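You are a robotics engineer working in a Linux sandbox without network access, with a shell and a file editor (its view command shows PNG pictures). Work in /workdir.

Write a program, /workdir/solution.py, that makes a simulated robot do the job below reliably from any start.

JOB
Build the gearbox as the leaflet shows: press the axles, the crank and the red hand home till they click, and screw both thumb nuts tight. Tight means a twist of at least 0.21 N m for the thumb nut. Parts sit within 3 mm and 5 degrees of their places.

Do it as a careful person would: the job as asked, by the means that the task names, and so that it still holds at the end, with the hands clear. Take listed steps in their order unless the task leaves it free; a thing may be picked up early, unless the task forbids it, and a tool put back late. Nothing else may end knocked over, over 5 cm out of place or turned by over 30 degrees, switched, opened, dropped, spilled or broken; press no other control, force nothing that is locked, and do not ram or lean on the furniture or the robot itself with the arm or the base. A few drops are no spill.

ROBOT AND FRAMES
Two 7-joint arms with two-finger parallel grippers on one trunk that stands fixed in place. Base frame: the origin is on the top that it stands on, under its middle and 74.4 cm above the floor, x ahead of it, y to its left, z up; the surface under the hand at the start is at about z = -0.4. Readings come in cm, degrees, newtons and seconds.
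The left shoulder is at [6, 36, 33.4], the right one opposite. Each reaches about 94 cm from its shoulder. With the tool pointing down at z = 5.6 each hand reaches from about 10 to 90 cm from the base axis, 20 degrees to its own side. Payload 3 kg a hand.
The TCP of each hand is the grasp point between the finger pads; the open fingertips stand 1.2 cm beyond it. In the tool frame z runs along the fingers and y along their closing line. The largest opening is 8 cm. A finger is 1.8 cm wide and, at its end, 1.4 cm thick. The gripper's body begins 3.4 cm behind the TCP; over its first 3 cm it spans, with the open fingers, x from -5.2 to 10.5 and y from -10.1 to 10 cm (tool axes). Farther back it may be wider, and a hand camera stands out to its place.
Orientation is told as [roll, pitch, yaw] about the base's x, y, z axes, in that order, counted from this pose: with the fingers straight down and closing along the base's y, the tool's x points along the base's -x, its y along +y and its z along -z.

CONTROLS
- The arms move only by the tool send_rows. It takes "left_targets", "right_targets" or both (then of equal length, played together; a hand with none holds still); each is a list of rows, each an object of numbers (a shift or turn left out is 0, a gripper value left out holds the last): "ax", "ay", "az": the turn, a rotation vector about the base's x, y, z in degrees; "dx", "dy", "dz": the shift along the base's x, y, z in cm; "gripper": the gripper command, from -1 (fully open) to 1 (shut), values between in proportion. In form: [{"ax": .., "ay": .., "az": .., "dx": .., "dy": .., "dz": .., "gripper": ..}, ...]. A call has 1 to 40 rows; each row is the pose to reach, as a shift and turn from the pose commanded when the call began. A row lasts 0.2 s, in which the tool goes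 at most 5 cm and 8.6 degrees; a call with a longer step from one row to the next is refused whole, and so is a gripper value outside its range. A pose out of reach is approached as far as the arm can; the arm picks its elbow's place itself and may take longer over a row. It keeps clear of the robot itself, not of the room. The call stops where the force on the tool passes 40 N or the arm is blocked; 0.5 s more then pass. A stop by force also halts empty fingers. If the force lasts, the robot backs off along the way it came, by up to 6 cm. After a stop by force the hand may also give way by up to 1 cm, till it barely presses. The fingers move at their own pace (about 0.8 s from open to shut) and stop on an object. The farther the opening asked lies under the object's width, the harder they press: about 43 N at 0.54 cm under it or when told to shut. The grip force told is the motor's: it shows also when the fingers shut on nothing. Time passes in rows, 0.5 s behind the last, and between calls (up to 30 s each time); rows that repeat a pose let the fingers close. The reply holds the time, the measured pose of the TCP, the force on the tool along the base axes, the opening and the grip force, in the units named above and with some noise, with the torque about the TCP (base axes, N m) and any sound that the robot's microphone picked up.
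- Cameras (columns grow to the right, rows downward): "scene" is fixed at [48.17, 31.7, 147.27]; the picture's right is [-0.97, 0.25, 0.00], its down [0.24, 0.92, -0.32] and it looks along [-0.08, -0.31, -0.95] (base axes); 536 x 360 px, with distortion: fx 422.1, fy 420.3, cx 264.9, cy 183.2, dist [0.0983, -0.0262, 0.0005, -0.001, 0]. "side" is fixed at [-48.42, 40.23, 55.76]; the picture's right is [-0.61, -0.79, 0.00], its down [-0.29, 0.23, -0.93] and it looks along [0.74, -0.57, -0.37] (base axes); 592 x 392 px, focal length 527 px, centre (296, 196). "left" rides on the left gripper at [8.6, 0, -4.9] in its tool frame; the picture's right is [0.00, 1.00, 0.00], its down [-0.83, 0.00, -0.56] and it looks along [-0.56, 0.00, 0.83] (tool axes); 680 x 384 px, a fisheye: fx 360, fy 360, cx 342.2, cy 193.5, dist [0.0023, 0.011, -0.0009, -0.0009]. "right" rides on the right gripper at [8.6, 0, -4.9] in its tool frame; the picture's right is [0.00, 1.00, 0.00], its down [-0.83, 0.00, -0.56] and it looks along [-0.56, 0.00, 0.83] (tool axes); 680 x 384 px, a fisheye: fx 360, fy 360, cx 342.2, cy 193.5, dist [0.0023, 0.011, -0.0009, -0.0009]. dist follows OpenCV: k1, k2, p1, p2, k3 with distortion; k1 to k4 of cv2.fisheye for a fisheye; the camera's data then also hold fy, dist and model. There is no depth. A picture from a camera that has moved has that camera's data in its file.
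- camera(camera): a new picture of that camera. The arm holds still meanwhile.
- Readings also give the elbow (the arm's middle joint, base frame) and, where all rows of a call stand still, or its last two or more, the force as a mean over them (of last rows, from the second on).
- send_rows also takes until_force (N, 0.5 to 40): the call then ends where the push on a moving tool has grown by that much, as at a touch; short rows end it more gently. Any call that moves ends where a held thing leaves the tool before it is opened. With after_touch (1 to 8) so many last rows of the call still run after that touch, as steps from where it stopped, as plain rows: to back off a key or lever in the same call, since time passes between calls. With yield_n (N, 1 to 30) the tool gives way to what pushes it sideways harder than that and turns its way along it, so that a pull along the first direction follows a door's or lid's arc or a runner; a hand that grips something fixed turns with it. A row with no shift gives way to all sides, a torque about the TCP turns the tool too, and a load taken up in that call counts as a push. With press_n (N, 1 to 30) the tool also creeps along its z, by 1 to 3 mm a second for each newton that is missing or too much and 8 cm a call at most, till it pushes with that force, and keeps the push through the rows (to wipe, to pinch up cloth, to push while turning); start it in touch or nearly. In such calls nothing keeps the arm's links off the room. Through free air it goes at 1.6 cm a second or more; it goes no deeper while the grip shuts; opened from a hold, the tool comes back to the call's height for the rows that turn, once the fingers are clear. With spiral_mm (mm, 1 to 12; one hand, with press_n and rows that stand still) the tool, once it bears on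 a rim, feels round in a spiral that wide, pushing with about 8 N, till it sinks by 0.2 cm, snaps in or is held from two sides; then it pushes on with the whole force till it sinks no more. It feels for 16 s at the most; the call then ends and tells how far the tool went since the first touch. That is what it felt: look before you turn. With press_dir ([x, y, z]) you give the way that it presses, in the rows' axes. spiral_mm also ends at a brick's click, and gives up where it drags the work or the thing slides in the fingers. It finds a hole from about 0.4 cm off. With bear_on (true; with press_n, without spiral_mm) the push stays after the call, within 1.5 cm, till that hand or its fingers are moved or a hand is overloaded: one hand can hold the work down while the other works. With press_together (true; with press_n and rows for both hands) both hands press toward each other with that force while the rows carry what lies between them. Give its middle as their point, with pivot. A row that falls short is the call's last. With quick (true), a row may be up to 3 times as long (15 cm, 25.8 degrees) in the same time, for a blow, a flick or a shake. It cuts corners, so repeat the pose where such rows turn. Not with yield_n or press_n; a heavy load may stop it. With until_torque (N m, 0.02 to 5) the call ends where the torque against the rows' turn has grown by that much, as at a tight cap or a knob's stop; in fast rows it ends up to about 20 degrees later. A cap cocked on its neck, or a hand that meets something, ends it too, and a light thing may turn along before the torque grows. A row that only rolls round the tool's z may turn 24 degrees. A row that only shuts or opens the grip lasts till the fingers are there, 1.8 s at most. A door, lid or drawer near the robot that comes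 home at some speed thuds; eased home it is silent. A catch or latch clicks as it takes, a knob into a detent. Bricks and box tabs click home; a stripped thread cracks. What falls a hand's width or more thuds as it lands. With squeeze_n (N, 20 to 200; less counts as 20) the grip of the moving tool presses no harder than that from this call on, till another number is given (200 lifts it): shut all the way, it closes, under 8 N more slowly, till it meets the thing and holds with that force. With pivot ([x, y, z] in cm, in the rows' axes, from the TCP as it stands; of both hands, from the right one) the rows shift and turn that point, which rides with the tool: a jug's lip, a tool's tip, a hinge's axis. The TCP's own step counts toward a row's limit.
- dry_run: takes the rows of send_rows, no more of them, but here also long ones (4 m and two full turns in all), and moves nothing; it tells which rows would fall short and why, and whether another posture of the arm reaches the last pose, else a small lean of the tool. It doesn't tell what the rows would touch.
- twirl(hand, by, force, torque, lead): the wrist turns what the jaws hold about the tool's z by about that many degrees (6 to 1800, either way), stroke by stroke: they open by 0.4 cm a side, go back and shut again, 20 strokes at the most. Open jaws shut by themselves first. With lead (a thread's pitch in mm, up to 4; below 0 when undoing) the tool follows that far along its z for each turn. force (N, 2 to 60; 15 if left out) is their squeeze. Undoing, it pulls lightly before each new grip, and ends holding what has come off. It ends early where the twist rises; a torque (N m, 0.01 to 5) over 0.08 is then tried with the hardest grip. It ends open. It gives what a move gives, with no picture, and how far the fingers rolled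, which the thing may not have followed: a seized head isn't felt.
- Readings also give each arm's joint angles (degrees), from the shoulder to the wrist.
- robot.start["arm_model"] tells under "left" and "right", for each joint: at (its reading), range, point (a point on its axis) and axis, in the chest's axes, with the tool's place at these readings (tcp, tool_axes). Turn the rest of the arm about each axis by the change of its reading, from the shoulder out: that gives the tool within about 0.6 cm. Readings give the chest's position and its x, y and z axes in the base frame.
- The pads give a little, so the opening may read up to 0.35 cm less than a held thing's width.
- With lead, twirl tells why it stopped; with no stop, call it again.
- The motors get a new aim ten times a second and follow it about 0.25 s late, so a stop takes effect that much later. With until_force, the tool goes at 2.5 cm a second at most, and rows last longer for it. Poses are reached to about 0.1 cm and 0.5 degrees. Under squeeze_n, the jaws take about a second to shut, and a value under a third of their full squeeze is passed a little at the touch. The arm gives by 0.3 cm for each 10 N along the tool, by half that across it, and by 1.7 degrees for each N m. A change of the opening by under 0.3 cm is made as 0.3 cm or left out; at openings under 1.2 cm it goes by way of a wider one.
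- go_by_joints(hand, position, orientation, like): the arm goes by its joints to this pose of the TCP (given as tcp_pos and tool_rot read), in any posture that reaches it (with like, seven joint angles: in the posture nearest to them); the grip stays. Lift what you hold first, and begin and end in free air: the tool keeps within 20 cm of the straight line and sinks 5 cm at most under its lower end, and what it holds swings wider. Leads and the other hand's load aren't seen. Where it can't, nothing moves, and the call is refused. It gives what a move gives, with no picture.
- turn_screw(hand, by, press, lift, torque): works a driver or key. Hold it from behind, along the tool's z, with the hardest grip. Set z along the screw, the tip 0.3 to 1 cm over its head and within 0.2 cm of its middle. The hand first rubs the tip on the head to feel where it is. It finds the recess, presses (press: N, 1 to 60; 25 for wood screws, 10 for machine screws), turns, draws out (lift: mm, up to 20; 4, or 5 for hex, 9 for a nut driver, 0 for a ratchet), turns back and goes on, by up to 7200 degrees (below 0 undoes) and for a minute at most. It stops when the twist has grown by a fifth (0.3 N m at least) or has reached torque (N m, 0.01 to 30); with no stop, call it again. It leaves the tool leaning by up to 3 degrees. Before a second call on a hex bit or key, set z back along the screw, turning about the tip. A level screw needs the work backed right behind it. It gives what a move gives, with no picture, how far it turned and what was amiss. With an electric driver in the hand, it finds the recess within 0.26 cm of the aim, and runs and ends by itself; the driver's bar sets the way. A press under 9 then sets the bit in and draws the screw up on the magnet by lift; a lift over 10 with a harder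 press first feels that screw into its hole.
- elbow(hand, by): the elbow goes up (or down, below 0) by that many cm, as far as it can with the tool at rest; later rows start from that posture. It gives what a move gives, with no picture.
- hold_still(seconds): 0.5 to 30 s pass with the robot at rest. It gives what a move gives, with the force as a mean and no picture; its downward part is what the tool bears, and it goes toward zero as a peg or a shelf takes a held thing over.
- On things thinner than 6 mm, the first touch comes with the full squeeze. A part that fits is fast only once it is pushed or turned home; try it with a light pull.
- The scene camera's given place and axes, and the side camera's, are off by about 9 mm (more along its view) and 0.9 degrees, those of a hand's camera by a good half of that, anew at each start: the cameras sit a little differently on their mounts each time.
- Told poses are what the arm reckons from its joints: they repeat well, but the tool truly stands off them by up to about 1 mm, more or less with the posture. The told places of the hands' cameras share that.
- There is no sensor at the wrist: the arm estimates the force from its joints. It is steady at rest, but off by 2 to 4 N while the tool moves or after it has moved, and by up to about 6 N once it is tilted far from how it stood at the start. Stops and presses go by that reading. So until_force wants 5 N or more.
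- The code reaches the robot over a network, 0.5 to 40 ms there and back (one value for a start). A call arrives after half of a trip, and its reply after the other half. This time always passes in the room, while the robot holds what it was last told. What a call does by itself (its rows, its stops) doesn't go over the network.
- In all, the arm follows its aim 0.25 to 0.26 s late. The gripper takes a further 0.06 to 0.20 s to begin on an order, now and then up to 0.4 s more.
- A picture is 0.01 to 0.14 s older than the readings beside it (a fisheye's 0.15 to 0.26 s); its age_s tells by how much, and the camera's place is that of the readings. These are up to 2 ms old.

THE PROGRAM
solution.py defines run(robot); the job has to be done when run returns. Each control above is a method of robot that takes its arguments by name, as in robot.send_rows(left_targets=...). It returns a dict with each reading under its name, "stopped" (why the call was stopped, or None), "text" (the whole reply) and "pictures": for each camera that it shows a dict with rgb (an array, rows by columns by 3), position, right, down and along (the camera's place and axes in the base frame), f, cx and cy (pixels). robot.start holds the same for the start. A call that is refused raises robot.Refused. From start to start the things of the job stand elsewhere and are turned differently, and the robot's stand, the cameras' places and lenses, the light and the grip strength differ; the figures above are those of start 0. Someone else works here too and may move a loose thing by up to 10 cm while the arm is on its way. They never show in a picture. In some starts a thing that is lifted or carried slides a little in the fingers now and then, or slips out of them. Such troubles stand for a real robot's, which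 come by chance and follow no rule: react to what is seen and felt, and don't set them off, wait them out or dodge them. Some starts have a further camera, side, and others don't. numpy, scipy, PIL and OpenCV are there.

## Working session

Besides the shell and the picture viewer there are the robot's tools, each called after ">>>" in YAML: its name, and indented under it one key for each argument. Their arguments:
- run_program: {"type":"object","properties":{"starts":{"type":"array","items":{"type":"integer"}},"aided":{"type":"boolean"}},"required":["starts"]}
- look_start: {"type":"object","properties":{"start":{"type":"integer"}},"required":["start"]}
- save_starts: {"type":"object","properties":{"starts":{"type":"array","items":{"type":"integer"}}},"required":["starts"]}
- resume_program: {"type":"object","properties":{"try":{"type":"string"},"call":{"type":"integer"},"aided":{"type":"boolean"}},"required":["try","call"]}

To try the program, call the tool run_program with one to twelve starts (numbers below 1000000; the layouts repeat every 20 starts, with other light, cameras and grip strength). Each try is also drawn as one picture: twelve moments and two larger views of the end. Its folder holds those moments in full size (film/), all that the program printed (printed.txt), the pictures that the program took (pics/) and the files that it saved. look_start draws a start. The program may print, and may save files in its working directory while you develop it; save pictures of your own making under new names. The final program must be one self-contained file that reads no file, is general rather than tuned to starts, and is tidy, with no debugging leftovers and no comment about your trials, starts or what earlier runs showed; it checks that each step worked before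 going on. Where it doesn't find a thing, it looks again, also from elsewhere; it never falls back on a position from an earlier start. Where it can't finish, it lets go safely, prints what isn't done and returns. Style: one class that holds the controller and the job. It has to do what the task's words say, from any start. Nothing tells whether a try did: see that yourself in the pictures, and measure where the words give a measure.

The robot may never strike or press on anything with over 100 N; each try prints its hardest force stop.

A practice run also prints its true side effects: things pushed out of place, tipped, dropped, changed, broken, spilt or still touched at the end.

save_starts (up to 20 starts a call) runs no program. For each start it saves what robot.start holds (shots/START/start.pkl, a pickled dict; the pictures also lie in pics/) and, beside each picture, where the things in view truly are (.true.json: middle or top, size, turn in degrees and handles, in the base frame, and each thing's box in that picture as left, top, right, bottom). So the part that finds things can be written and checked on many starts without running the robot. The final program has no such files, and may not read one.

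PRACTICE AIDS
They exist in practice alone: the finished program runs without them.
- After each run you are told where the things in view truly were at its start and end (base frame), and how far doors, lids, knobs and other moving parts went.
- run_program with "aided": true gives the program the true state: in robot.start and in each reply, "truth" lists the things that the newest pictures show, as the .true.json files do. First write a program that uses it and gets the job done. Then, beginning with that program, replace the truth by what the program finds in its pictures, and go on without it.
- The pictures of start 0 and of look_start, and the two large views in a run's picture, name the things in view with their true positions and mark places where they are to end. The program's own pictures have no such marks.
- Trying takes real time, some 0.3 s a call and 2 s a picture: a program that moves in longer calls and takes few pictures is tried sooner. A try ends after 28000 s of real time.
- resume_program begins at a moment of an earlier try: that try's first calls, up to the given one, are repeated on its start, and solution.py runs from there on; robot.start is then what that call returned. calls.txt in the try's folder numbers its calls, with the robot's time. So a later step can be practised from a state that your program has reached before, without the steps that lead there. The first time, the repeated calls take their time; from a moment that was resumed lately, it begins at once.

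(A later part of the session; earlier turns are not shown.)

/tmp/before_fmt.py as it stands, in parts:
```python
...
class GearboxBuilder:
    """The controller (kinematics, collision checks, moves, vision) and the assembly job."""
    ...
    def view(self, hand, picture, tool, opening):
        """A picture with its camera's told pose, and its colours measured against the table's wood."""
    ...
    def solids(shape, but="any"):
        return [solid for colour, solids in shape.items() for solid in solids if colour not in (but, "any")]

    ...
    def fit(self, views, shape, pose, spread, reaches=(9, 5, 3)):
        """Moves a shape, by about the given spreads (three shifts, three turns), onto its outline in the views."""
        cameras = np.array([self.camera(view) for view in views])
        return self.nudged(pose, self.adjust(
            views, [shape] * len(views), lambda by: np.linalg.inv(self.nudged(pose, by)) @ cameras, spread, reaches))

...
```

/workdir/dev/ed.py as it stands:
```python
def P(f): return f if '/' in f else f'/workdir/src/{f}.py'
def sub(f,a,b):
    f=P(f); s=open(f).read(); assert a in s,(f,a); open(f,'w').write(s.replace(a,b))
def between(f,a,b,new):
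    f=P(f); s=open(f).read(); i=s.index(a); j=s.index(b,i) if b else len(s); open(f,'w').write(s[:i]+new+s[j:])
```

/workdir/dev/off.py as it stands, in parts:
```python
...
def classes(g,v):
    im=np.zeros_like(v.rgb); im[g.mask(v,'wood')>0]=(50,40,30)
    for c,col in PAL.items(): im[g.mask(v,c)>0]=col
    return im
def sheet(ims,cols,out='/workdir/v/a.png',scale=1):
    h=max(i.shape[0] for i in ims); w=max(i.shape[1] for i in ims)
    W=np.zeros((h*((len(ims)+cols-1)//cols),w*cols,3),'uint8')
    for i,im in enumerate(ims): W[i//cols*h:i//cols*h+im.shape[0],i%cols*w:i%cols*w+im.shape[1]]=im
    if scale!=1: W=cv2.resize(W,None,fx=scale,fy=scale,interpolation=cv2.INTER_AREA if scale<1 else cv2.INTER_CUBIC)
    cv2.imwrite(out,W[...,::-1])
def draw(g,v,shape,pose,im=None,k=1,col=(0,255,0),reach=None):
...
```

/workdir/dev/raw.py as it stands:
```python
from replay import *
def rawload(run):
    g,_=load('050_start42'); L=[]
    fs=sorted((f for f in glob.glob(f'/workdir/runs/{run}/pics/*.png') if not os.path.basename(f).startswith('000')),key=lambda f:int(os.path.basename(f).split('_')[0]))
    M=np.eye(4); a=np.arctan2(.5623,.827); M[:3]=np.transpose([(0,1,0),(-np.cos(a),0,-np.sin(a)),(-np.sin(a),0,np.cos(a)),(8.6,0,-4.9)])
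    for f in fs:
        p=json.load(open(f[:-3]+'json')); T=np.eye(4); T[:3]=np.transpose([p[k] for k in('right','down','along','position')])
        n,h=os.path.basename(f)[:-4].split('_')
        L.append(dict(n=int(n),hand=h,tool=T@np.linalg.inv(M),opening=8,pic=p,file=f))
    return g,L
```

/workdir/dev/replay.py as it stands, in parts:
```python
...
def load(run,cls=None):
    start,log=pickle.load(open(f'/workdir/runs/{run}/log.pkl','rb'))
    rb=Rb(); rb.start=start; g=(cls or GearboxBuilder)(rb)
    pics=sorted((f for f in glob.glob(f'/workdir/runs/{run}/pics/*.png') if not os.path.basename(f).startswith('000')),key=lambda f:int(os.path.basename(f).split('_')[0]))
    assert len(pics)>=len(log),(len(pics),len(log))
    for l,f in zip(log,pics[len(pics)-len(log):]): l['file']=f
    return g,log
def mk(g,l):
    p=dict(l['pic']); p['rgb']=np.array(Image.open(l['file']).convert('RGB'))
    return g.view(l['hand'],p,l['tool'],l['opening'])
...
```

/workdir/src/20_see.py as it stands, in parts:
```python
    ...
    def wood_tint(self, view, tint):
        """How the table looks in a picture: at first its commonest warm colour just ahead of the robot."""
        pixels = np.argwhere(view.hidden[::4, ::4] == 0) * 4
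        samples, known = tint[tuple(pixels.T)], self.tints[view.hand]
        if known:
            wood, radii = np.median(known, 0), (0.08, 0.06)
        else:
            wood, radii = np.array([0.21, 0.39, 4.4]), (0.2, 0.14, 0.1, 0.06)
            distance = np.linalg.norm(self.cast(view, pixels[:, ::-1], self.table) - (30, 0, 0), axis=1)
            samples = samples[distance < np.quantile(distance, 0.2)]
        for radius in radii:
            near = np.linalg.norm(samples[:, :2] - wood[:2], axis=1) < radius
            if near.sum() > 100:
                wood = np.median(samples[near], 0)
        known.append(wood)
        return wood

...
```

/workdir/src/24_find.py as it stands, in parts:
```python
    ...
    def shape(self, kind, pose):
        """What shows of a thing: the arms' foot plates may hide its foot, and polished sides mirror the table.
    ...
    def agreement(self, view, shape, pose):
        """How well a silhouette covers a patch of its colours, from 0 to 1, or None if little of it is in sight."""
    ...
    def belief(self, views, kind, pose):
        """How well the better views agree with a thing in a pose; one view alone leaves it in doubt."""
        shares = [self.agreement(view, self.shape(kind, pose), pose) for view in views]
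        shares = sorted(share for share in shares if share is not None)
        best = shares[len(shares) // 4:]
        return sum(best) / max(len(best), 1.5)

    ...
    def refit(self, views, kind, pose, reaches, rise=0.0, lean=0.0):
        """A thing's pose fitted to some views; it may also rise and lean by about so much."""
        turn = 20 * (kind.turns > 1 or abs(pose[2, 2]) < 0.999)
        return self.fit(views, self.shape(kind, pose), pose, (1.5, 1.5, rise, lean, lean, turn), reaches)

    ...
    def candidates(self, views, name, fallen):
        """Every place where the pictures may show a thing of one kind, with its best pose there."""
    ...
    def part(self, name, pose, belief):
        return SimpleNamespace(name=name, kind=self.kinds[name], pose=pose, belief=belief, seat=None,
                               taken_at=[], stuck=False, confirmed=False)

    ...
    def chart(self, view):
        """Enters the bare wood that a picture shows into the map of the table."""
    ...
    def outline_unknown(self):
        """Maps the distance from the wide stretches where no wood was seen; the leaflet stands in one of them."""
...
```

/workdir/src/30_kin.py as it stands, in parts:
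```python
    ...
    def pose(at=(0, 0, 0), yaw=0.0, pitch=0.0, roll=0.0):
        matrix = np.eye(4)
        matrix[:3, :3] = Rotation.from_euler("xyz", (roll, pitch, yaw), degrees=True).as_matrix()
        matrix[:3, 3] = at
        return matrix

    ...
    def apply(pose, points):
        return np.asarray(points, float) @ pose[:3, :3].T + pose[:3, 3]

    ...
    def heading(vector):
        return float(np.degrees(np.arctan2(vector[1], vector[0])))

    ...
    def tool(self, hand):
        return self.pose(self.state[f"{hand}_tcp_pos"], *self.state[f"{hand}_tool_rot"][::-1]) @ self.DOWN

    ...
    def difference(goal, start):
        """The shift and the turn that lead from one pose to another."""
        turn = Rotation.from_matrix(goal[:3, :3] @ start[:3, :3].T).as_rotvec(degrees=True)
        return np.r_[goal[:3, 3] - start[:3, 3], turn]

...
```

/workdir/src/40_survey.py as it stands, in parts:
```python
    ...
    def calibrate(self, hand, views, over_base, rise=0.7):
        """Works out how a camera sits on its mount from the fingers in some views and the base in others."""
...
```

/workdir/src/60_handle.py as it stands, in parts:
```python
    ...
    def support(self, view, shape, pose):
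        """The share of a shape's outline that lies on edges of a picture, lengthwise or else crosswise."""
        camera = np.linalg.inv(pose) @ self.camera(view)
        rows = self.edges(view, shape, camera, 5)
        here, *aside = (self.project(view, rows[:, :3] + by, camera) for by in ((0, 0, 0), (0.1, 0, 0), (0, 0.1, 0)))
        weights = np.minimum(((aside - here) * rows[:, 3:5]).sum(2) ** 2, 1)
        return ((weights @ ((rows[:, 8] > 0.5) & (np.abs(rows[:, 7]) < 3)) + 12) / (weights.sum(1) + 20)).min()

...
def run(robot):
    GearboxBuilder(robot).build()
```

```bash
cd /workdir && python3 - <<'E'
import sys; sys.path.insert(0,'dev')
from ed import *
sub('20_see','''"""How the table looks in a picture: at first its commonest warm colour just ahead of the robot."""''','''"""How the table looks in a picture: at first, the colour just ahead that is a bit warmer than the fingers."""''')
sub('20_see','wood, radii = np.array([0.21, 0.39, 4.4]), (0.2, 0.14, 0.1, 0.06)','wood, radii = np.median(tint[view.hidden > view.border], 0) + (0.15, 0.26, 0.3), (0.14, 0.1, 0.06)')
E
cat >> dev/raw.py <<'E'
def rawsurvey(run,table=None):
    g,L=rawload(run); V={}
    st=pickle.load(open(f'/workdir/shots/{int(run.split("start")[1])%20}/start.pkl','rb'))
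    rb=Rb(); rb.start=st; g=GearboxBuilder(rb)
    for l in L[:30]: V[l['n']]=mk(g,l)
    vs=list(V.values()); high=[v for v in vs[4:] if abs(v.tool[2,3]-33)<.5]; close=[v for v in vs[4:] if abs(v.tool[2,3]-16)<.3][:8]
    for v in vs[:4]+high: g.chart(v)
    g.outline_unknown(); own={h:[v for v in high if v.hand==h] for h in g.HANDS}
    for h in g.HANDS: g.calibrate(h,own[h],[])
    g.base=max(g.candidates(high,'base',False),key=lambda p:p.belief); g.parts=[g.base]
    for h in g.HANDS[::-1]: g.calibrate(h,own[h][:4],[v for v in close if v.hand==h])
    g.table=g.base.pose[2,3] if table is None else table
    for h in g.HANDS: g.base.pose[2,3]=g.table; g.calibrate(h,own[h][:4],[v for v in close if v.hand==h],.02)
    return g,{l['n']:l for l in L},high
def built(g,k):
    for s in g.steps[:k]:
        p=g.part(s.name,g.base.pose@g.seat(s),1); p.seat=g.seat(s); g.parts.append(p)
def show(g,p): return f'{p[:3,3].round(2)} {g.heading(p[:3,0]):.2f}'
E
cat > /tmp/t.py <<'E'
import sys; sys.path.insert(0,'/workdir/dev')
from raw import *
g,L,high=rawsurvey('052_start114'); print(show(g,g.base.pose)); built(g,14)
s=g.steps[14]; g.parts.append(g.part('bridge',g.base.pose@g.seat(s),1))
vs=[mk(g,L[n]) for n in (560,563,566,569,576,580)]; k=g.base.kind
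for seat in (None,g.seat(s)):
    g.parts[-1].seat=seat
    v=mk(g,dict(L[555],opening=0)); sh=g.shape(k,g.base.pose); pose=g.fit([v], sh, g.base.pose, (0.3, 0.3, 0.1, 0, 0, 0.7), (6, 3, 2)); print('support',g.support(v,sh,pose),show(g,pose))
    print([g.agreement(v,g.shape(k,g.base.pose),g.base.pose) for v in vs])
    p=g.refit(vs[:3],k,g.base.pose,(9,6,4)); print(show(g,p),g.belief(vs[:3],k,p))
    g.parts=g.parts[1:]
    for n in (3,6):
        for c in g.candidates(vs[:n],'base',True): print(n,show(g,c.pose),round(c.belief,2))
    g.parts.insert(0,g.base)
sheet([im for v in vs for im in (draw(g,v,g.shape(k,g.base.pose),g.base.pose)[::-1,::-1],classes(g,v)[::-1,::-1])],4,scale=.6)
g,L,high=rawsurvey('052_start119'); print(g.tints['right'][:3])
sheet([im for v in [mk(g,L[n]) for n in (533,538,544,60)] for im in (v.rgb[::-1,::-1],classes(g,v)[::-1,::-1])],4,scale=.6,out='v/b.png')
E
OMP_NUM_THREADS=1 python3 /tmp/t.py
```

```text
[15.82  2.06 -0.77] -98.74
support 0.4386975382963578 [15.82  2.09 -0.72] -98.81
[0.4477434828961492, None, None, None, None, 0.8824173842007388]
[15.85  2.09 -0.77] -98.67 0.330806301291191
3 [  4.43 -21.41  -0.81] 80.62 0.35
3 [  5.21 -20.8   -4.07] 81.19 -0.03
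3 [  6.49 -14.67  -0.78] 80.37 0.38
3 [  6.06 -14.6   -1.87] 79.51 0.02
3 [  9.36 -10.48  -0.78] 72.78 0.3
3 [  9.33 -10.64  -0.04] 73.95 0.24
3 [  4.28 -21.33  -0.81] 79.90 0.34
3 [  5.09 -20.79  -4.05] 81.22 -0.03
3 [ 28.52 -25.15  -0.79] 91.62 0.23
3 [ 27.7  -22.42  -0.36] 84.97 -0.22
3 [ 31.16 -28.81  -0.78] 101.35 0.33
3 [ 31.13 -28.97  -0.83] 100.93 0.08
3 [-6.74 -6.33 -0.79] 10.23 0.45
3 [-6.35 -6.39 -1.56] 9.42 0.04
3 [  8.37 -16.04  -0.79] 80.59 0.35
3 [  8.77 -16.07  -2.28] 82.33 -0.0
3 [ 28.36 -19.78  -0.79] -115.48 0.33
3 [ 28.13 -21.97  -0.94] -118.67 -0.03
3 [ 17.55 -13.47  -0.79] 10.29 0.29
3 [ 17.65 -13.07   1.12] 8.83 -0.18
3 [ 20.08 -13.13  -0.79] 10.86 0.36
3 [ 20.85 -12.35   1.33] 17.12 -0.21
3 [ 25.92 -41.77  -0.8 ] 134.93 0.41
3 [ 25.46 -40.94  -2.47] 131.23 0.0
3 [  7.77 -13.54   4.32] 69.45 0.41
3 [  7.84 -13.13   5.66] 67.71 0.19
3 [22.96  6.18  5.42] -95.55 0.44
3 [23.26  6.05  4.62] -99.67 0.13
3 [  5.94 -18.25   5.39] 79.67 0.52
3 [  6.01 -17.88   6.15] 78.53 0.33
3 [  6.18 -18.17   5.4 ] 80.76 0.53
3 [  6.57 -18.     5.65] 80.16 0.34
3 [  7.56 -13.93   5.43] 69.78 0.44
3 [  7.65 -14.09   4.91] 68.20 0.14
3 [  5.49 -20.86   7.58] 79.04 0.56
3 [  5.42 -20.29   7.  ] 79.38 0.24
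3 [  6.1  -19.98   7.59] 71.11 0.66
3 [  6.38 -19.33   7.9 ] 73.62 0.27
6 [15.88  2.09 -0.77] -98.61 0.74
6 [15.91  2.08 -0.76] -98.68 0.65
6 [  4.32 -21.34  -0.8 ] 79.89 0.46
6 [  4.38 -21.4   -0.55] 80.51 0.4
6 [ 11.95 -20.06  -0.75] 78.11 0.41
6 [ 12.49 -20.21  -1.16] 81.36 0.04
6 [32.59 -0.07 -0.79] -150.71 0.34
6 [31.7   0.07 -2.62] -147.69 -0.02
6 [ 21.74 -20.11  -0.81] 133.27 0.26
6 [ 22.73 -19.51  -2.27] 138.89 -0.08
6 [  6.39 -14.76  -0.77] 80.35 0.55
6 [  5.81 -14.62  -0.61] 79.54 0.23
6 [  6.41 -14.74  -0.77] 80.38 0.55
6 [  5.76 -14.61  -0.59] 79.31 0.24
6 [ 13.08 -16.03  -0.79] 81.23 0.59
6 [ 13.05 -16.26  -1.06] 81.27 0.25
6 [  9.19 -10.38  -0.78] 71.68 0.29
6 [  9.23 -10.4   -0.09] 73.55 0.24
6 [ 28.71 -25.24  -0.79] 92.99 0.43
6 [ 28.23 -25.    -0.85] 84.43 -0.06
6 [ 30.68 -28.78  -0.78] 99.76 0.48
6 [ 29.7  -28.86  -0.61] 89.23 0.01
6 [ 10.64 -22.05  -0.79] -10.47 0.16
6 [  9.37 -23.31  -1.29] -14.00 -0.05
6 [-6.71 -6.32 -0.79] 10.33 0.49
6 [-5.5  -6.28 -1.03] 8.72 0.02
6 [  8.4  -15.98  -0.78] 80.19 0.4
6 [  8.79 -15.53  -1.92] 82.33 0.09
6 [ 27.62 -18.94  -0.79] -110.40 0.49
6 [ 28.13 -19.76  -0.7 ] -100.70 -0.22
6 [ 26.52 -41.07  -0.8 ] 139.85 0.41
6 [ 26.14 -42.13  -2.79] 138.50 -0.01
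6 [  7.81 -13.62   4.33] 69.96 0.41
6 [  7.67 -14.08   4.85] 69.10 0.23
6 [17.58  5.4   5.3 ] -98.55 0.52
6 [17.81  5.54  5.57] -98.52 0.05
6 [ 10.63 -16.64   5.44] 73.31 0.43
6 [ 11.17 -16.37   4.73] 75.05 0.03
6 [  9.45 -19.74   5.4 ] 75.99 0.75
6 [ 10.09 -19.72   5.79] 78.03 0.28
6 [22.68  6.45  5.4 ] -92.76 0.43
6 [24.36  4.76  2.6 ] -102.67 0.04
6 [ 10.78 -19.57   5.46] 78.78 0.7
6 [ 11.05 -18.84   4.67] 79.45 0.35
6 [  7.56 -13.92   5.43] 69.79 0.44
6 [  7.68 -14.17   4.88] 68.97 0.15
6 [  9.79 -15.4    7.59] 74.15 0.57
6 [ 10.54 -15.86   7.61] 71.44 0.11
6 [  6.14 -19.96   7.53] 71.51 0.65
6 [  6.19 -19.88   7.56] 72.06 0.27
support 0.8625637822028422 [15.82  2.11 -0.74] -98.76
[0.9475508072301289, None, None, None, None, 0.9465582268990734]
[15.85  2.1  -0.77] -98.63 0.6338076262677176
3 [  4.45 -21.42  -0.8 ] 80.75 0.36
3 [  4.37 -20.67  -2.86] 82.07 -0.02
3 [  6.38 -14.61  -0.78] 79.75 0.42
3 [  5.98 -14.75  -0.53] 79.77 0.07
3 [  9.1  -10.32  -0.78] 71.41 0.41
3 [  9.38 -10.69  -0.4 ] 74.52 0.18
3 [  4.28 -21.33  -0.8 ] 79.92 0.35
3 [  4.35 -20.8   -2.85] 82.08 -0.01
3 [ 29.97 -25.56  -0.79] 99.03 0.4
3 [ 29.03 -23.45  -1.05] 93.38 0.02
3 [-6.67 -6.31 -0.79] 10.19 0.49
3 [-7.1  -6.57 -1.87] 9.89 0.16
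3 [ 12.65 -19.13  -0.75] 81.42 0.51
3 [ 12.83 -17.51  -0.89] 81.06 0.32
3 [ 12.9  -17.27  -0.76] 81.34 0.67
3 [ 12.85 -17.17  -0.85] 81.20 0.5
3 [  8.29 -15.91  -0.8 ] 79.99 0.46
3 [  8.04 -15.84  -0.73] 77.10 0.16
3 [ 27.05 -19.05  -0.79] -107.56 0.34
3 [ 26.2  -20.49  -0.26] -107.44 -0.02
3 [ 17.55 -13.57  -0.79] 10.32 0.38
3 [ 18.51 -12.8   -2.09] 7.91 0.02
3 [ 20.11 -13.12  -0.79] 10.47 0.42
3 [ 22.54 -12.48  -1.38] 9.20 -0.05
3 [ 25.92 -41.77  -0.8 ] 134.93 0.41
3 [ 25.46 -40.94  -2.47] 131.23 0.12
3 [  8.29 -13.85   4.33] 71.12 0.51
3 [  8.15 -13.35   4.98] 69.96 0.11
3 [23.59  6.85  5.39] -100.30 0.54
3 [22.43  7.33  5.86] -99.99 0.04
3 [  6.01 -18.18   5.4 ] 79.87 0.47
3 [  5.79 -18.13   7.24] 80.30 0.32
3 [  6.14 -18.13   5.41] 80.42 0.47
3 [  5.9  -17.96   7.34] 80.62 0.31
3 [  8.39 -15.01   5.43] 73.72 0.49
3 [  8.49 -15.31   8.42] 74.83 0.08
3 [  5.53 -20.7    7.58] 79.02 0.53
3 [  5.37 -19.88   7.13] 79.51 0.33
3 [  6.22 -20.08   7.6 ] 71.63 0.67
3 [  6.94 -20.1    6.96] 74.94 0.31
6 [15.89  2.09 -0.72] -98.63 0.96
6 [15.88  2.09 -0.72] -98.60 0.9
6 [ 12.58 -19.35  -0.72] 81.00 0.64
6 [ 12.67 -19.03  -0.84] 81.40 0.47
6 [32.64 -0.48 -0.78] -152.56 0.34
6 [32.39 -1.01 -2.43] -153.75 -0.11
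6 [ 21.01 -20.38  -0.8 ] 129.90 0.53
6 [ 21.45 -20.32  -1.03] 131.61 0.14
6 [  6.22 -14.69  -0.76] 79.43 0.56
6 [  5.75 -14.47  -1.38] 79.03 0.19
6 [  6.29 -14.64  -0.77] 79.67 0.56
6 [  5.77 -14.49  -1.4 ] 79.15 0.19
6 [ 13.17 -15.94  -0.71] 81.43 0.76
6 [ 13.12 -15.95  -0.71] 81.36 0.7
6 [ 17.29 -17.01  -0.78] -64.03 0.52
6 [ 17.   -18.28  -1.26] -66.26 0.12
6 [  9.07 -10.32  -0.79] 71.14 0.4
6 [  9.28 -10.67  -0.95] 75.64 0.15
6 [ 29.7  -25.51  -0.79] 97.97 0.54
6 [ 30.39 -25.45  -1.29] 98.09 0.15
6 [ 10.64 -22.05  -0.79] -10.47 0.21
6 [ 10.46 -23.13  -0.75] -12.86 0.04
6 [-6.6  -6.3  -0.79] 10.00 0.55
6 [-5.33 -6.2  -0.96] 8.92 0.12
6 [ 12.69 -19.13  -0.73] 81.46 0.64
6 [ 12.68 -18.91  -0.87] 81.41 0.4
6 [ 12.96 -17.21  -0.71] 81.37 0.72
6 [ 12.97 -16.86  -0.8 ] 81.33 0.68
6 [  8.34 -15.95  -0.78] 79.88 0.47
6 [  8.77 -15.91  -0.34] 80.68 0.18
6 [ 27.18 -18.62  -0.8 ] -107.90 0.41
6 [ 28.61 -21.71   0.01] -110.79 -0.07
6 [ 26.52 -41.07  -0.8 ] 139.85 0.41
6 [ 26.14 -42.13  -2.79] 138.50 -0.01
6 [  8.04 -13.76   4.33] 71.32 0.51
6 [  7.97 -14.07   4.57] 71.18 0.19
6 [17.52  5.48  5.28] -98.16 0.45
6 [17.83  5.45  4.68] -98.84 0.1
6 [ 10.35 -16.5    5.41] 74.07 0.53
6 [ 11.66 -16.69   4.31] 75.62 0.1
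6 [  9.55 -19.71   5.39] 75.38 0.84
6 [ 10.   -20.01   6.08] 75.42 0.4
6 [23.54  7.03  5.36] -99.51 0.53
6 [23.34  7.12  5.51] -99.75 0.21
6 [ 10.84 -19.92   5.41] 80.86 0.75
6 [ 10.65 -19.32   5.25] 77.82 0.49
6 [  8.14 -14.84   5.42] 72.75 0.49
6 [  8.42 -15.5    6.49] 74.28 0.05
6 [  9.68 -15.58   7.58] 74.67 0.67
6 [ 10.02 -16.05   8.83] 72.28 0.1
6 [  6.24 -19.98   7.59] 71.50 0.68
6 [  6.09 -19.92   7.93] 70.97 0.61
[array([-0.072,  0.224,  4.687], dtype=float32), array([-0.055,  0.233,  4.515], dtype=float32), array([-0.07 ,  0.233,  4.612], dtype=float32)]
```

View /workdir/v/a.png

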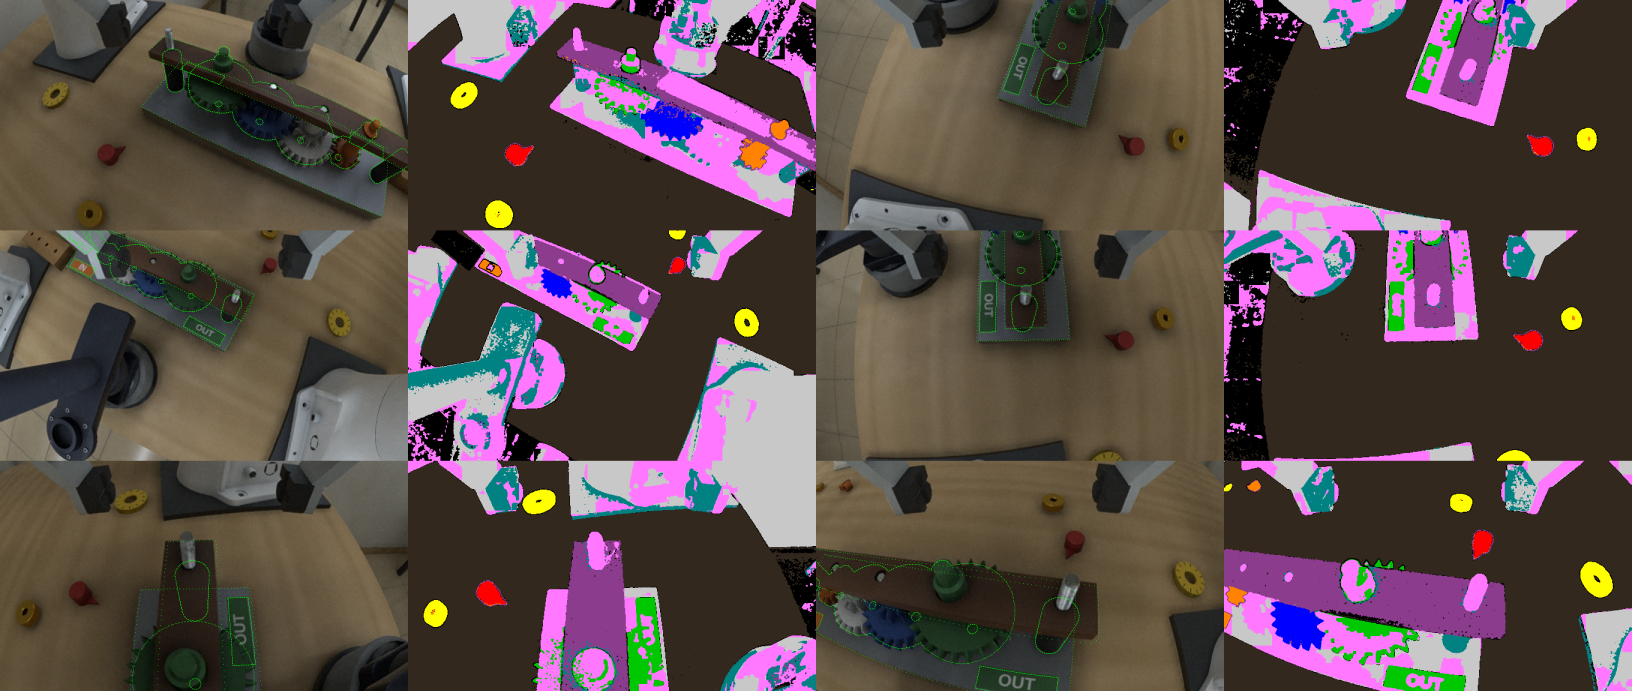

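View /workdir/v/b.png

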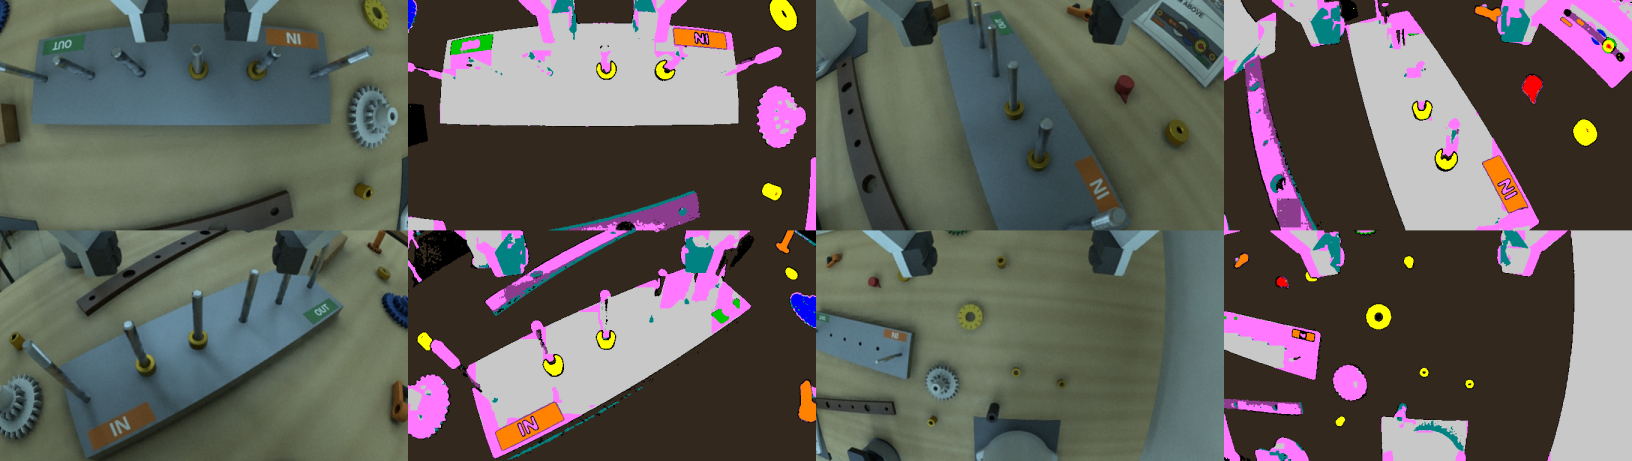

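```bash
cd /workdir && cat > /tmp/t.py <<'E'
import sys; sys.path.insert(0,'/workdir/dev')
from raw import *
g,L,high=rawsurvey('052_start117'); print(show(g,g.base.pose)); built(g,14); k=g.base.kind; kb=g.kinds['bridge']; s=g.steps[14]
print({h:g.difference(g.seating[h],np.eye(4)).round(2) for h in g.HANDS})
B0=g.base.pose.copy(); N=sorted(L)
def rel(p,ref): return g.difference(np.linalg.inv(ref)@p,np.eye(4)).round(2)
for n in (549,559,581,592):
    v=mk(g,dict(L[n],opening=2.2)); sh=g.shape(k,B0); p=g.fit([v], sh, B0, (0.3, 0.3, 0.1, 0, 0, 0.7), (6, 3, 2)); print(n,rel(p,B0),round(g.support(v,sh,p),2))
ims=[]
for n in (610,721,828,936,1042,1148,2201,2307,2440):
    v=mk(g,dict(L[n],opening=3.1)); exp=B0@g.pose((0,0,13.8))
    p=g.fit([v],kb.shape,exp,(.5,.5,.5,2,2,2),(25,14,8,4,3))
    sh=g.shape(k,B0); sh['cover']+= [g.apply(g.pose((0,0,13.8)),x) for x in g.solids(kb.shape)]
    q=g.fit([v], sh, B0, (0.3, 0.3, 0.1, 0, 0, 0.7), (6, 3, 2))
    i=N.index(n); vs=[mk(g,L[m]) for m in N[i+4:i+7]]; r=g.refit(vs,k,B0,(9,6,4))
    print(n,'tool',rel(v.tool@g.DOWN,B0),'bridge',rel(p,exp),'sight',rel(q,B0)[[0,1,5]],round(g.support(v,sh,q),2),'loc',rel(r,B0)[[0,1,5]],round(g.belief(vs,k,r),2))
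    if n in(610,721,2440): ims.append(draw(g,v,kb.shape,exp,draw(g,v,k.shape,B0,col=(255,255,0)))[::-1,::-1])
sheet(ims,3,scale=.8)
E
OMP_NUM_THREADS=1 python3 /tmp/t.py; grep -n "" runs/052_start117/calls.txt | sed -n '575,665p' | cut -d: -f2 | awk '{printf "%s %s %s; ",$1,$2,substr($4,1,4)}'
```

```text
[29.56 10.81 -0.86] -88.08
{'left': array([ 0.74, -0.38, -0.68, -0.17, -0.11,  0.02]), 'right': array([ 0.28,  0.31, -0.39, -0.27,  0.4 , -0.21])}
549 [0.08 0.01 0.05 0.   0.   0.15] 0.48
559 [-0.   -0.02  0.    0.    0.    0.09] 0.87
581 [-0.07  0.01 -0.04  0.    0.    0.51] 0.47
592 [ 0.    0.06 -0.05  0.    0.    0.32] 0.7
610 tool [-2.93  0.12 15.1  -0.12  0.17  0.47] bridge [-0.07  0.21 -0.86 -0.21  5.16  0.82] sight [-0.    0.05  0.31] 0.6 loc [-0.06 -0.01  0.56] 0.94
721 tool [  -6.02   -0.07   15.16    0.16   -0.41 -179.46] bridge [-1.16 -0.07  0.11  0.38  1.68  0.01] sight [-0.   -0.02 -0.31] 0.53 loc [0.04 0.05 0.07] 0.96
828 tool [  -6.01   -0.07   15.18    0.19    0.06 -179.94] bridge [-0.96 -0.11 -0.33 -0.02  2.08 -0.26] sight [ 0.01 -0.06 -0.18] 0.64 loc [0.03 0.07 0.05] 0.96
936 tool [  -5.99   -0.06   15.25   -0.01    0.31 -179.99] bridge [ 0.09 -0.11  0.16  0.03 -0.4  -0.23] sight [-0.   -0.05 -0.04] 0.45 loc [0.03 0.06 0.06] 0.96
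1042 tool [  -6.02   -0.03   15.19    0.47   -0.37 -179.81] bridge [-2.2  -0.05 -0.09  0.08 -3.73 -0.06] sight [-0.   -0.04 -0.07] 0.52 loc [0.03 0.05 0.05] 0.95
1148 tool [  -6.03   -0.05   15.14    0.14    0.11 -179.88] bridge [-1.79 -0.09  0.07  0.   -0.24 -0.22] sight [-0.   -0.05 -0.07] 0.5 loc [0.03 0.05 0.06] 0.95
2201 tool [ -6.01  -0.01  15.14  -0.24   0.06 179.96] bridge [-2.63 -0.04 -0.04  0.1  -2.75 -0.48] sight [-0.   -0.03 -0.07] 0.5 loc [0.03 0.06 0.05] 0.95
2307 tool [  -3.08   -0.02   15.2     0.43   -0.29 -179.85] bridge [-0.07 -0.07  0.39 -0.13  4.19  0.12] sight [-0.   -0.02 -0.05] 0.55 loc [0.04 0.05 0.06] 0.95
2440 tool [  -3.01   -0.03   15.23   -0.08   -0.35 -179.93] bridge [ 0.03 -0.06  0.12  0.33 -0.35 -0.08] sight [-0.   -0.   -0.06] 0.52 loc [0.02 0.02 0.41] 0.53
575 950.3 send; 576 951.9 send; 577 952.6 send; 578 953.4 send; 579 956.7 send; 580 957.5 send; 581 959.0 send; 582 959.7 send; 583 960.4 send; 584 963.7 send; 585 964.5 send; 586 966.2 send; 587 967.0 send; 588 967.7 send; 589 970.8 send; 590 971.6 send; 591 973.2 send; 592 973.9 send; 593 974.6 send; 594 978.0 send; 595 978.7 send; 596 980.4 send; 597 981.1 send; 598 981.8 send; 599 985.1 send; 600 985.9 send; 601 987.5 send; 602 988.2 send; 603 988.9 send; 604 992.1 send; 605 992.8 send; 606 994.5 send; 607 995.2 send; 608 996.0 send; 609 999.3 send; 610 1000.1 send; 611 1001.7 send; 612 1002.4 send; 613 1003.2 send; 614 1006.6 send; 615 1007.3 send; 616 1008.8 send; 617 1009.5 send; 618 1010.2 send; 619 1013.8 send; 620 1014.5 send; 621 1016.0 send; 622 1016.8 send; 623 1017.5 send; 624 1019.1 go_b; 625 1020.0 send; 626 1022.8 send; 627 1023.9 send; 628 1024.8 send; 629 1025.9 send; 630 1027.5 send; 631 1028.7 go_b; 632 1029.9 hold; 633 1030.0 came; 634 1032.7 go_b; 635 1034.0 hold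; 636 1034.0 came; 637 1038.7 go_b; 638 1040.0 hold; 639 1040.0 came; 640 1042.5 go_b; 641 1043.7 hold; 642 1043.8 came; 643 1046.7 go_b; 644 1048.0 hold; 645 1048.0 came; 646 1052.9 go_b; 647 1054.1 hold; 648 1054.2 came; 649 1056.5 send; 650 1058.8 go_b; 651 1060.8 go_b; 652 1063.7 go_b; 653 1065.8 go_b; 654 1066.9 go_b; 655 1068.2 hold; 656 1068.2 came; 657 1070.4 send; 658 1072.1 send; 659 1074.5 send; 660 1076.0 send; 661 1076.9 send; 662 1078.2 go_b; 663 1079.4 hold; 664 1079.4 came; 665 1080.2 send; 
```

View /workdir/v/a.png

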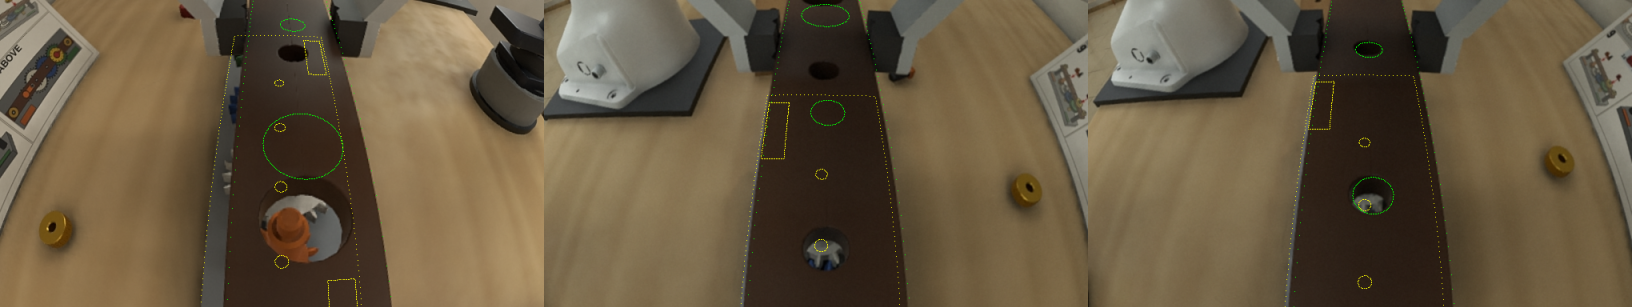

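```bash
cd /workdir && cat > /tmp/t.py <<'E'
import sys; sys.path.insert(0,'/workdir/dev')
from raw import *
g,L,high=rawsurvey('052_start117'); kb=g.kinds['bridge']
C=sorted(g.candidates(high,'bridge',False),key=lambda c:-c.belief)
for c in C[:5]: print(show(g,c.pose),round(c.belief,2))
print([(t['centre'],t.get('yaw')) for t in json.load(open('shots/17/pics/000_scene.true.json')) if 'bridge' in t['name']] if isinstance(json.load(open('shots/17/pics/000_scene.true.json')),list) else json.load(open('shots/17/pics/000_scene.true.json')).keys())
p=C[0].pose; ims=[]
for ns in ([602],[689,692,696],[713],[800,803,806],[820],[2412,2415,2418],[2431]):
    vs=[mk(g,dict(L[n],opening=5 if len(ns)==1 else 8)) for n in ns]
    q=g.refit(vs,kb,p,(24,14,8,5,4) if len(ns)==1 else (9,6,4)); print(ns,show(g,q),[g.agreement(v,g.shape(kb,q),q) for v in vs],'tool',(np.linalg.inv(q)@vs[0].tool)[:3,3])
    if len(ns)>1:
        for c in sorted(g.candidates(vs,'bridge',False),key=lambda c:-c.belief)[:3]: print('   ',show(g,c.pose),round(c.belief,2))
    if ns[0]<810: ims+=[draw(g,v,kb.shape,q,draw(g,v,kb.shape,p,col=(255,255,0)))[::-1,::-1] for v in vs]
    p=q
sheet(ims,3,scale=.8)
E
OMP_NUM_THREADS=1 python3 /tmp/t.py
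```

```text
[40.2  11.67 -0.89] -88.63 0.91
[40.34  5.95 -0.87] -88.63 0.66
[40.24 10.17 -0.86] -88.65 0.65
[40.17 13.47 -0.88] -88.63 0.63
[40.04 18.61 -0.86] 91.35 0.59
dict_keys(['time_s', 'things'])
[602] [40.17 11.37 -0.89] -88.97 [0.2416640589096811] tool [-1.506  1.9    8.319]
[689, 692, 696] [40.19 11.35 -0.89] -88.56 [0.2521803423436612, 0.33311142365417773, 0.32517346867634567] tool [-2.546  2.683 15.939]
    [42.15 11.39 -0.86] -88.32 0.92
    [42.32  5.58 -0.85] 91.70 0.61
[713] [40.06 11.46 -0.89] -89.08 [0.24931697786370255] tool [-4.127  1.985  8.471]
[800, 803, 806] [40.14 11.41 -0.89] -88.79 [0.23389114004154613, 0.3213948843977826, 0.29845622647789555] tool [ 5.894  2.595 16.054]
    [42.16 11.4  -0.85] 91.45 0.91
    [42.06 15.54 -0.84] -88.56 0.59
[820] [40.06 11.51 -0.89] -88.99 [0.2544863913632466] tool [-4.131  1.999  8.432]
[2412, 2415, 2418] [39.95 11.53 -0.89] -87.53 [0.270397590324976, 0.3393434873899623, 0.3252080546453407] tool [ 5.119  2.555 16.095]
    [41.78 11.59 -0.86] -91.64 0.92
    [41.91 15.72 -0.85] 88.30 0.6
[2431] [39.72 11.61 -0.89] -91.85 [0.2569382041677813] tool [-3.054  2.027  8.4  ]
```

View /workdir/v/a.png

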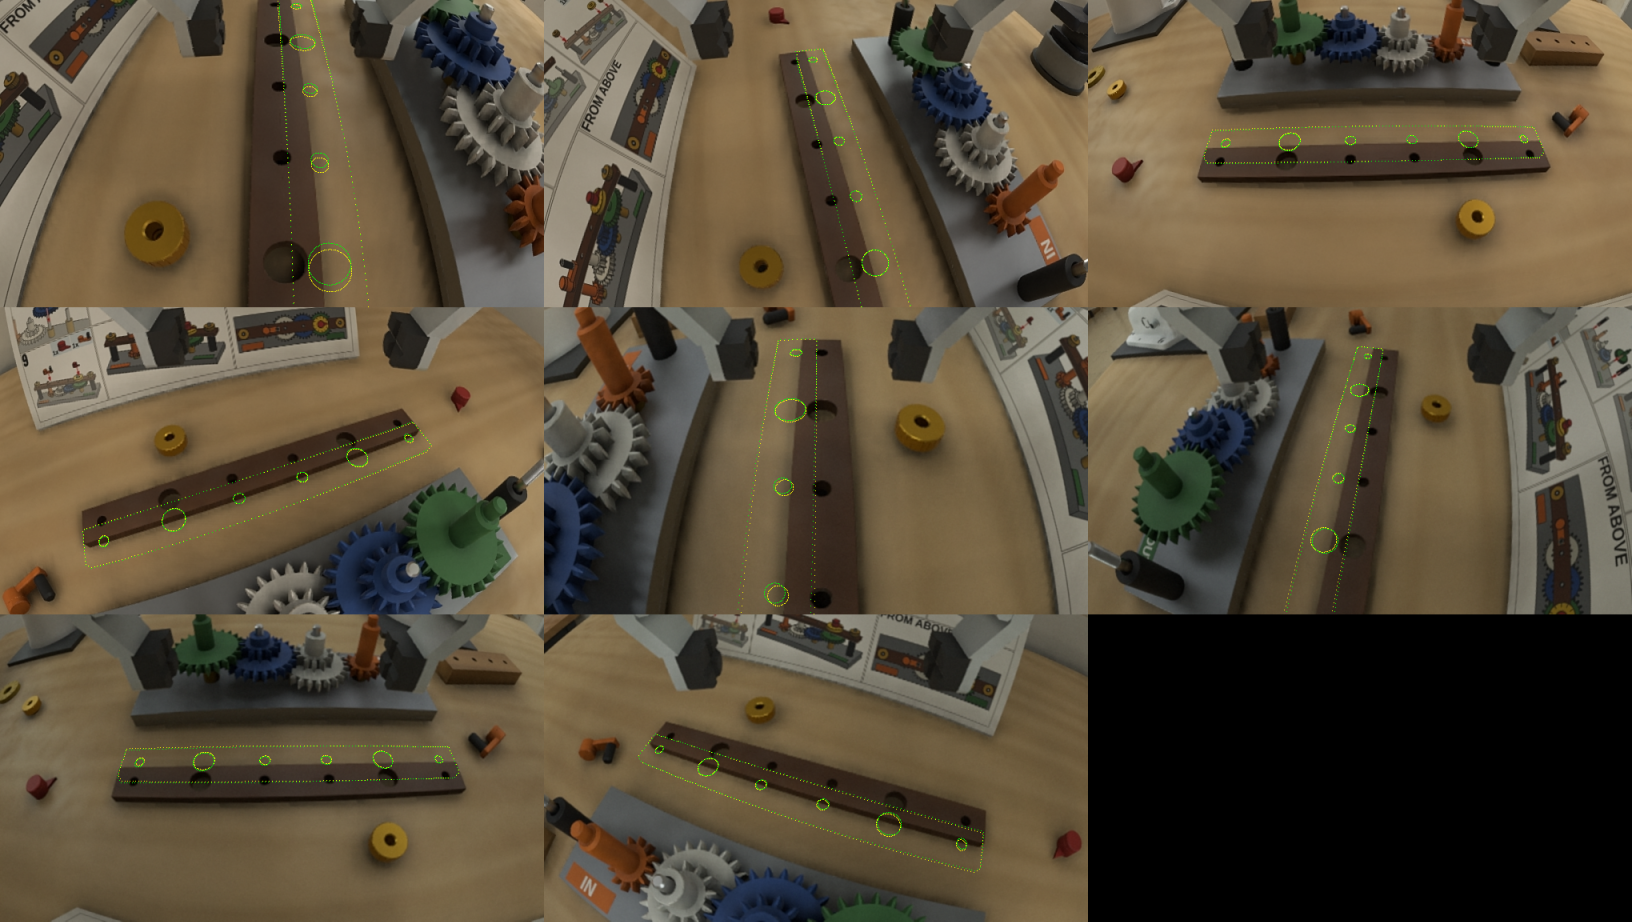

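```bash
cd /workdir && cat > /tmp/t.py <<'E'
import sys; sys.path.insert(0,'/workdir/dev')
from raw import *
g,L,high=rawsurvey('052_start117'); kb=g.kinds['bridge']
print([(t['centre'],t.get('yaw')) for t in json.load(open('shots/17/pics/000_scene.true.json'))['things'] if 'bridge' in t['name'] or 'base' in t['name']])
A=g.pose((40.2,11.67,-.89),-88.63); B=g.pose((42.15,11.39,-.86),-88.4)
for n in sorted(L):
    if n>602: break
    v=mk(g,L[n]); a,b=(g.agreement(v,kb.shape,p) for p in (A,B))
    if a is not None and b is not None: print(n,L[n]['hand'][0],round(a,2),round(b,2),end='; ')
E
OMP_NUM_THREADS=1 python3 /tmp/t.py
```

```text
[([29.6, 10.8, 4.7], -88.0), ([40.3, 11.7, -0.2], -89.0)]
8 l 0.9 0.31; 11 r 0.88 0.24; 17 l 0.88 0.33; 21 l 0.91 0.33; 24 l 0.91 0.29; 28 l 0.93 0.3; 35 l 0.92 0.34; 55 r 0.89 0.3; 59 r 0.94 0.29; 62 r 0.86 0.27; 66 r 0.89 0.35; 70 r 0.89 0.34; 85 l 0.88 0.35; 88 l 0.91 0.34; 112 l 0.94 0.33; 128 r 0.96 0.25; 164 l 0.26 0.94; 179 r 0.36 0.8; 191 r 0.38 0.87; 291 r 0.5 0.7; 303 r 0.32 0.85; 311 r 0.34 0.83; 372 r 0.4 0.88; 471 l 0.37 0.92; 559 r 0.33 0.59; 581 l 0.31 0.91; 602 l 0.24 0.8; 
```

```bash
cd /workdir && cat > /tmp/t.py <<'E'
import sys; sys.path.insert(0,'/workdir/dev')
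from raw import *
g,L,high=rawsurvey('052_start117'); kb=g.kinds['bridge']
A=g.pose((40.2,11.67,-.89),-88.63); B=g.pose((42.15,11.39,-.86),-88.4); ims=[]
for n,p in ((148,A),(602,B),(713,B)):
    v=mk(g,dict(L[n],opening=5)); print(n,'tool',(np.linalg.inv(p)@v.tool)[:3,3],v.tool[:3,2])
    for d in (0,.5,-.5,1,-1,1.4,-1.4,2,-2):
        q=g.refit([v],kb,p@g.pose((d,0,0)),(24,14,8,5,4)); print('  ',d,(np.linalg.inv(p)@q)[:2,3].round(2),g.agreement(v,kb.shape,q))
    ims.append(draw(g,v,kb.shape,p)[::-1,::-1])
ims+=[mk(g,L[n]).rgb[::-1,::-1] for n in (119,128,164)]
sheet(ims,3,scale=.8)
E
OMP_NUM_THREADS=1 python3 /tmp/t.py;  sed -n '95,155p' runs/052_start117/calls.txt | awk '{printf "%s %s %s; ",$1,$2,substr($4,1,4)}'
```

```text
148 tool [-37.497 -15.906  14.489] [-0.497 -0.428 -0.755]
   0 [1.01 1.72] None
   0.5 [1.02 1.77] None
   -0.5 [0.37 1.97] None
   1 [1.03 1.73] None
   -1 [0.39 1.97] None
   1.4 [1.03 1.87] None
   -1.4 [0.38 1.99] None
   2 [3.15 0.79] None
   -2 [-2.1   1.95] None
602 tool [-1.518 -0.066  8.293] [ 0.     0.001 -1.   ]
   0 [0.14 0.01] 0.9285581327243474
   0.5 [0.14 0.01] 0.9287173661737741
   -0.5 [0.14 0.01] 0.9285575826840914
   1 [0.14 0.01] 0.9287368136292872
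   -1 [0.13 0.01] 0.9277651748250214
   1.4 [2.   0.01] 0.658531407495439
   -1.4 [-0.57  0.02] 0.6713027537520935
   2 [2.01 0.01] 0.6587414480510306
   -2 [-1.74  0.02] 0.6624817787216296
713 tool [-4.231 -0.054  8.445] [-0.003  0.    -1.   ]
   0 [ 0.04 -0.07] 0.9495140008067291
   0.5 [ 0.04 -0.07] 0.9492165974249852
   -0.5 [ 0.04 -0.07] 0.94979963132822
   1 [ 0.94 -0.07] None
   -1 [-0.74 -0.06] 0.7265949352621112
   1.4 [ 0.94 -0.07] None
   -1.4 [-0.78 -0.06] 0.7308203691805927
   2 [ 0.94 -0.07] None
   -2 [-0.84 -0.06] 0.7361862225409643
95 136.9 go_b; 96 139.6 go_b; 97 142.0 go_b; 98 143.3 hold; 99 143.3 came; 100 148.1 go_b; 101 149.3 hold; 102 149.3 came; 103 155.0 send; 104 157.0 go_b; 105 158.2 hold; 106 158.2 came; 107 160.4 send; 108 162.2 send; 109 163.6 send; 110 165.1 send; 111 166.0 send; 112 168.5 go_b; 113 169.4 send; 114 172.0 send; 115 173.3 send; 116 174.2 send; 117 175.3 send; 118 180.3 send; 119 182.6 go_b; 120 185.5 go_b; 121 188.5 go_b; 122 189.7 hold; 123 189.8 came; 124 191.9 send; 125 194.2 send; 126 195.3 send; 127 197.5 send; 128 198.4 send; 129 200.4 go_b; 130 201.6 go_b; 131 203.1 go_b; 132 205.0 send; 133 206.6 send; 134 208.6 go_b; 135 212.8 go_b; 136 214.0 hold; 137 214.0 came; 138 216.7 go_b; 139 217.9 hold; 140 217.9 came; 141 219.9 send; 142 223.1 go_b; 143 226.1 go_b; 144 228.5 go_b; 145 230.8 go_b; 146 232.0 hold; 147 232.0 came; 148 238.6 go_b; 149 239.8 hold; 150 239.8 came; 151 242.7 go_b; 152 244.0 hold; 153 244.0 came; 154 248.8 go_b; 155 250.0 hold; 
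```

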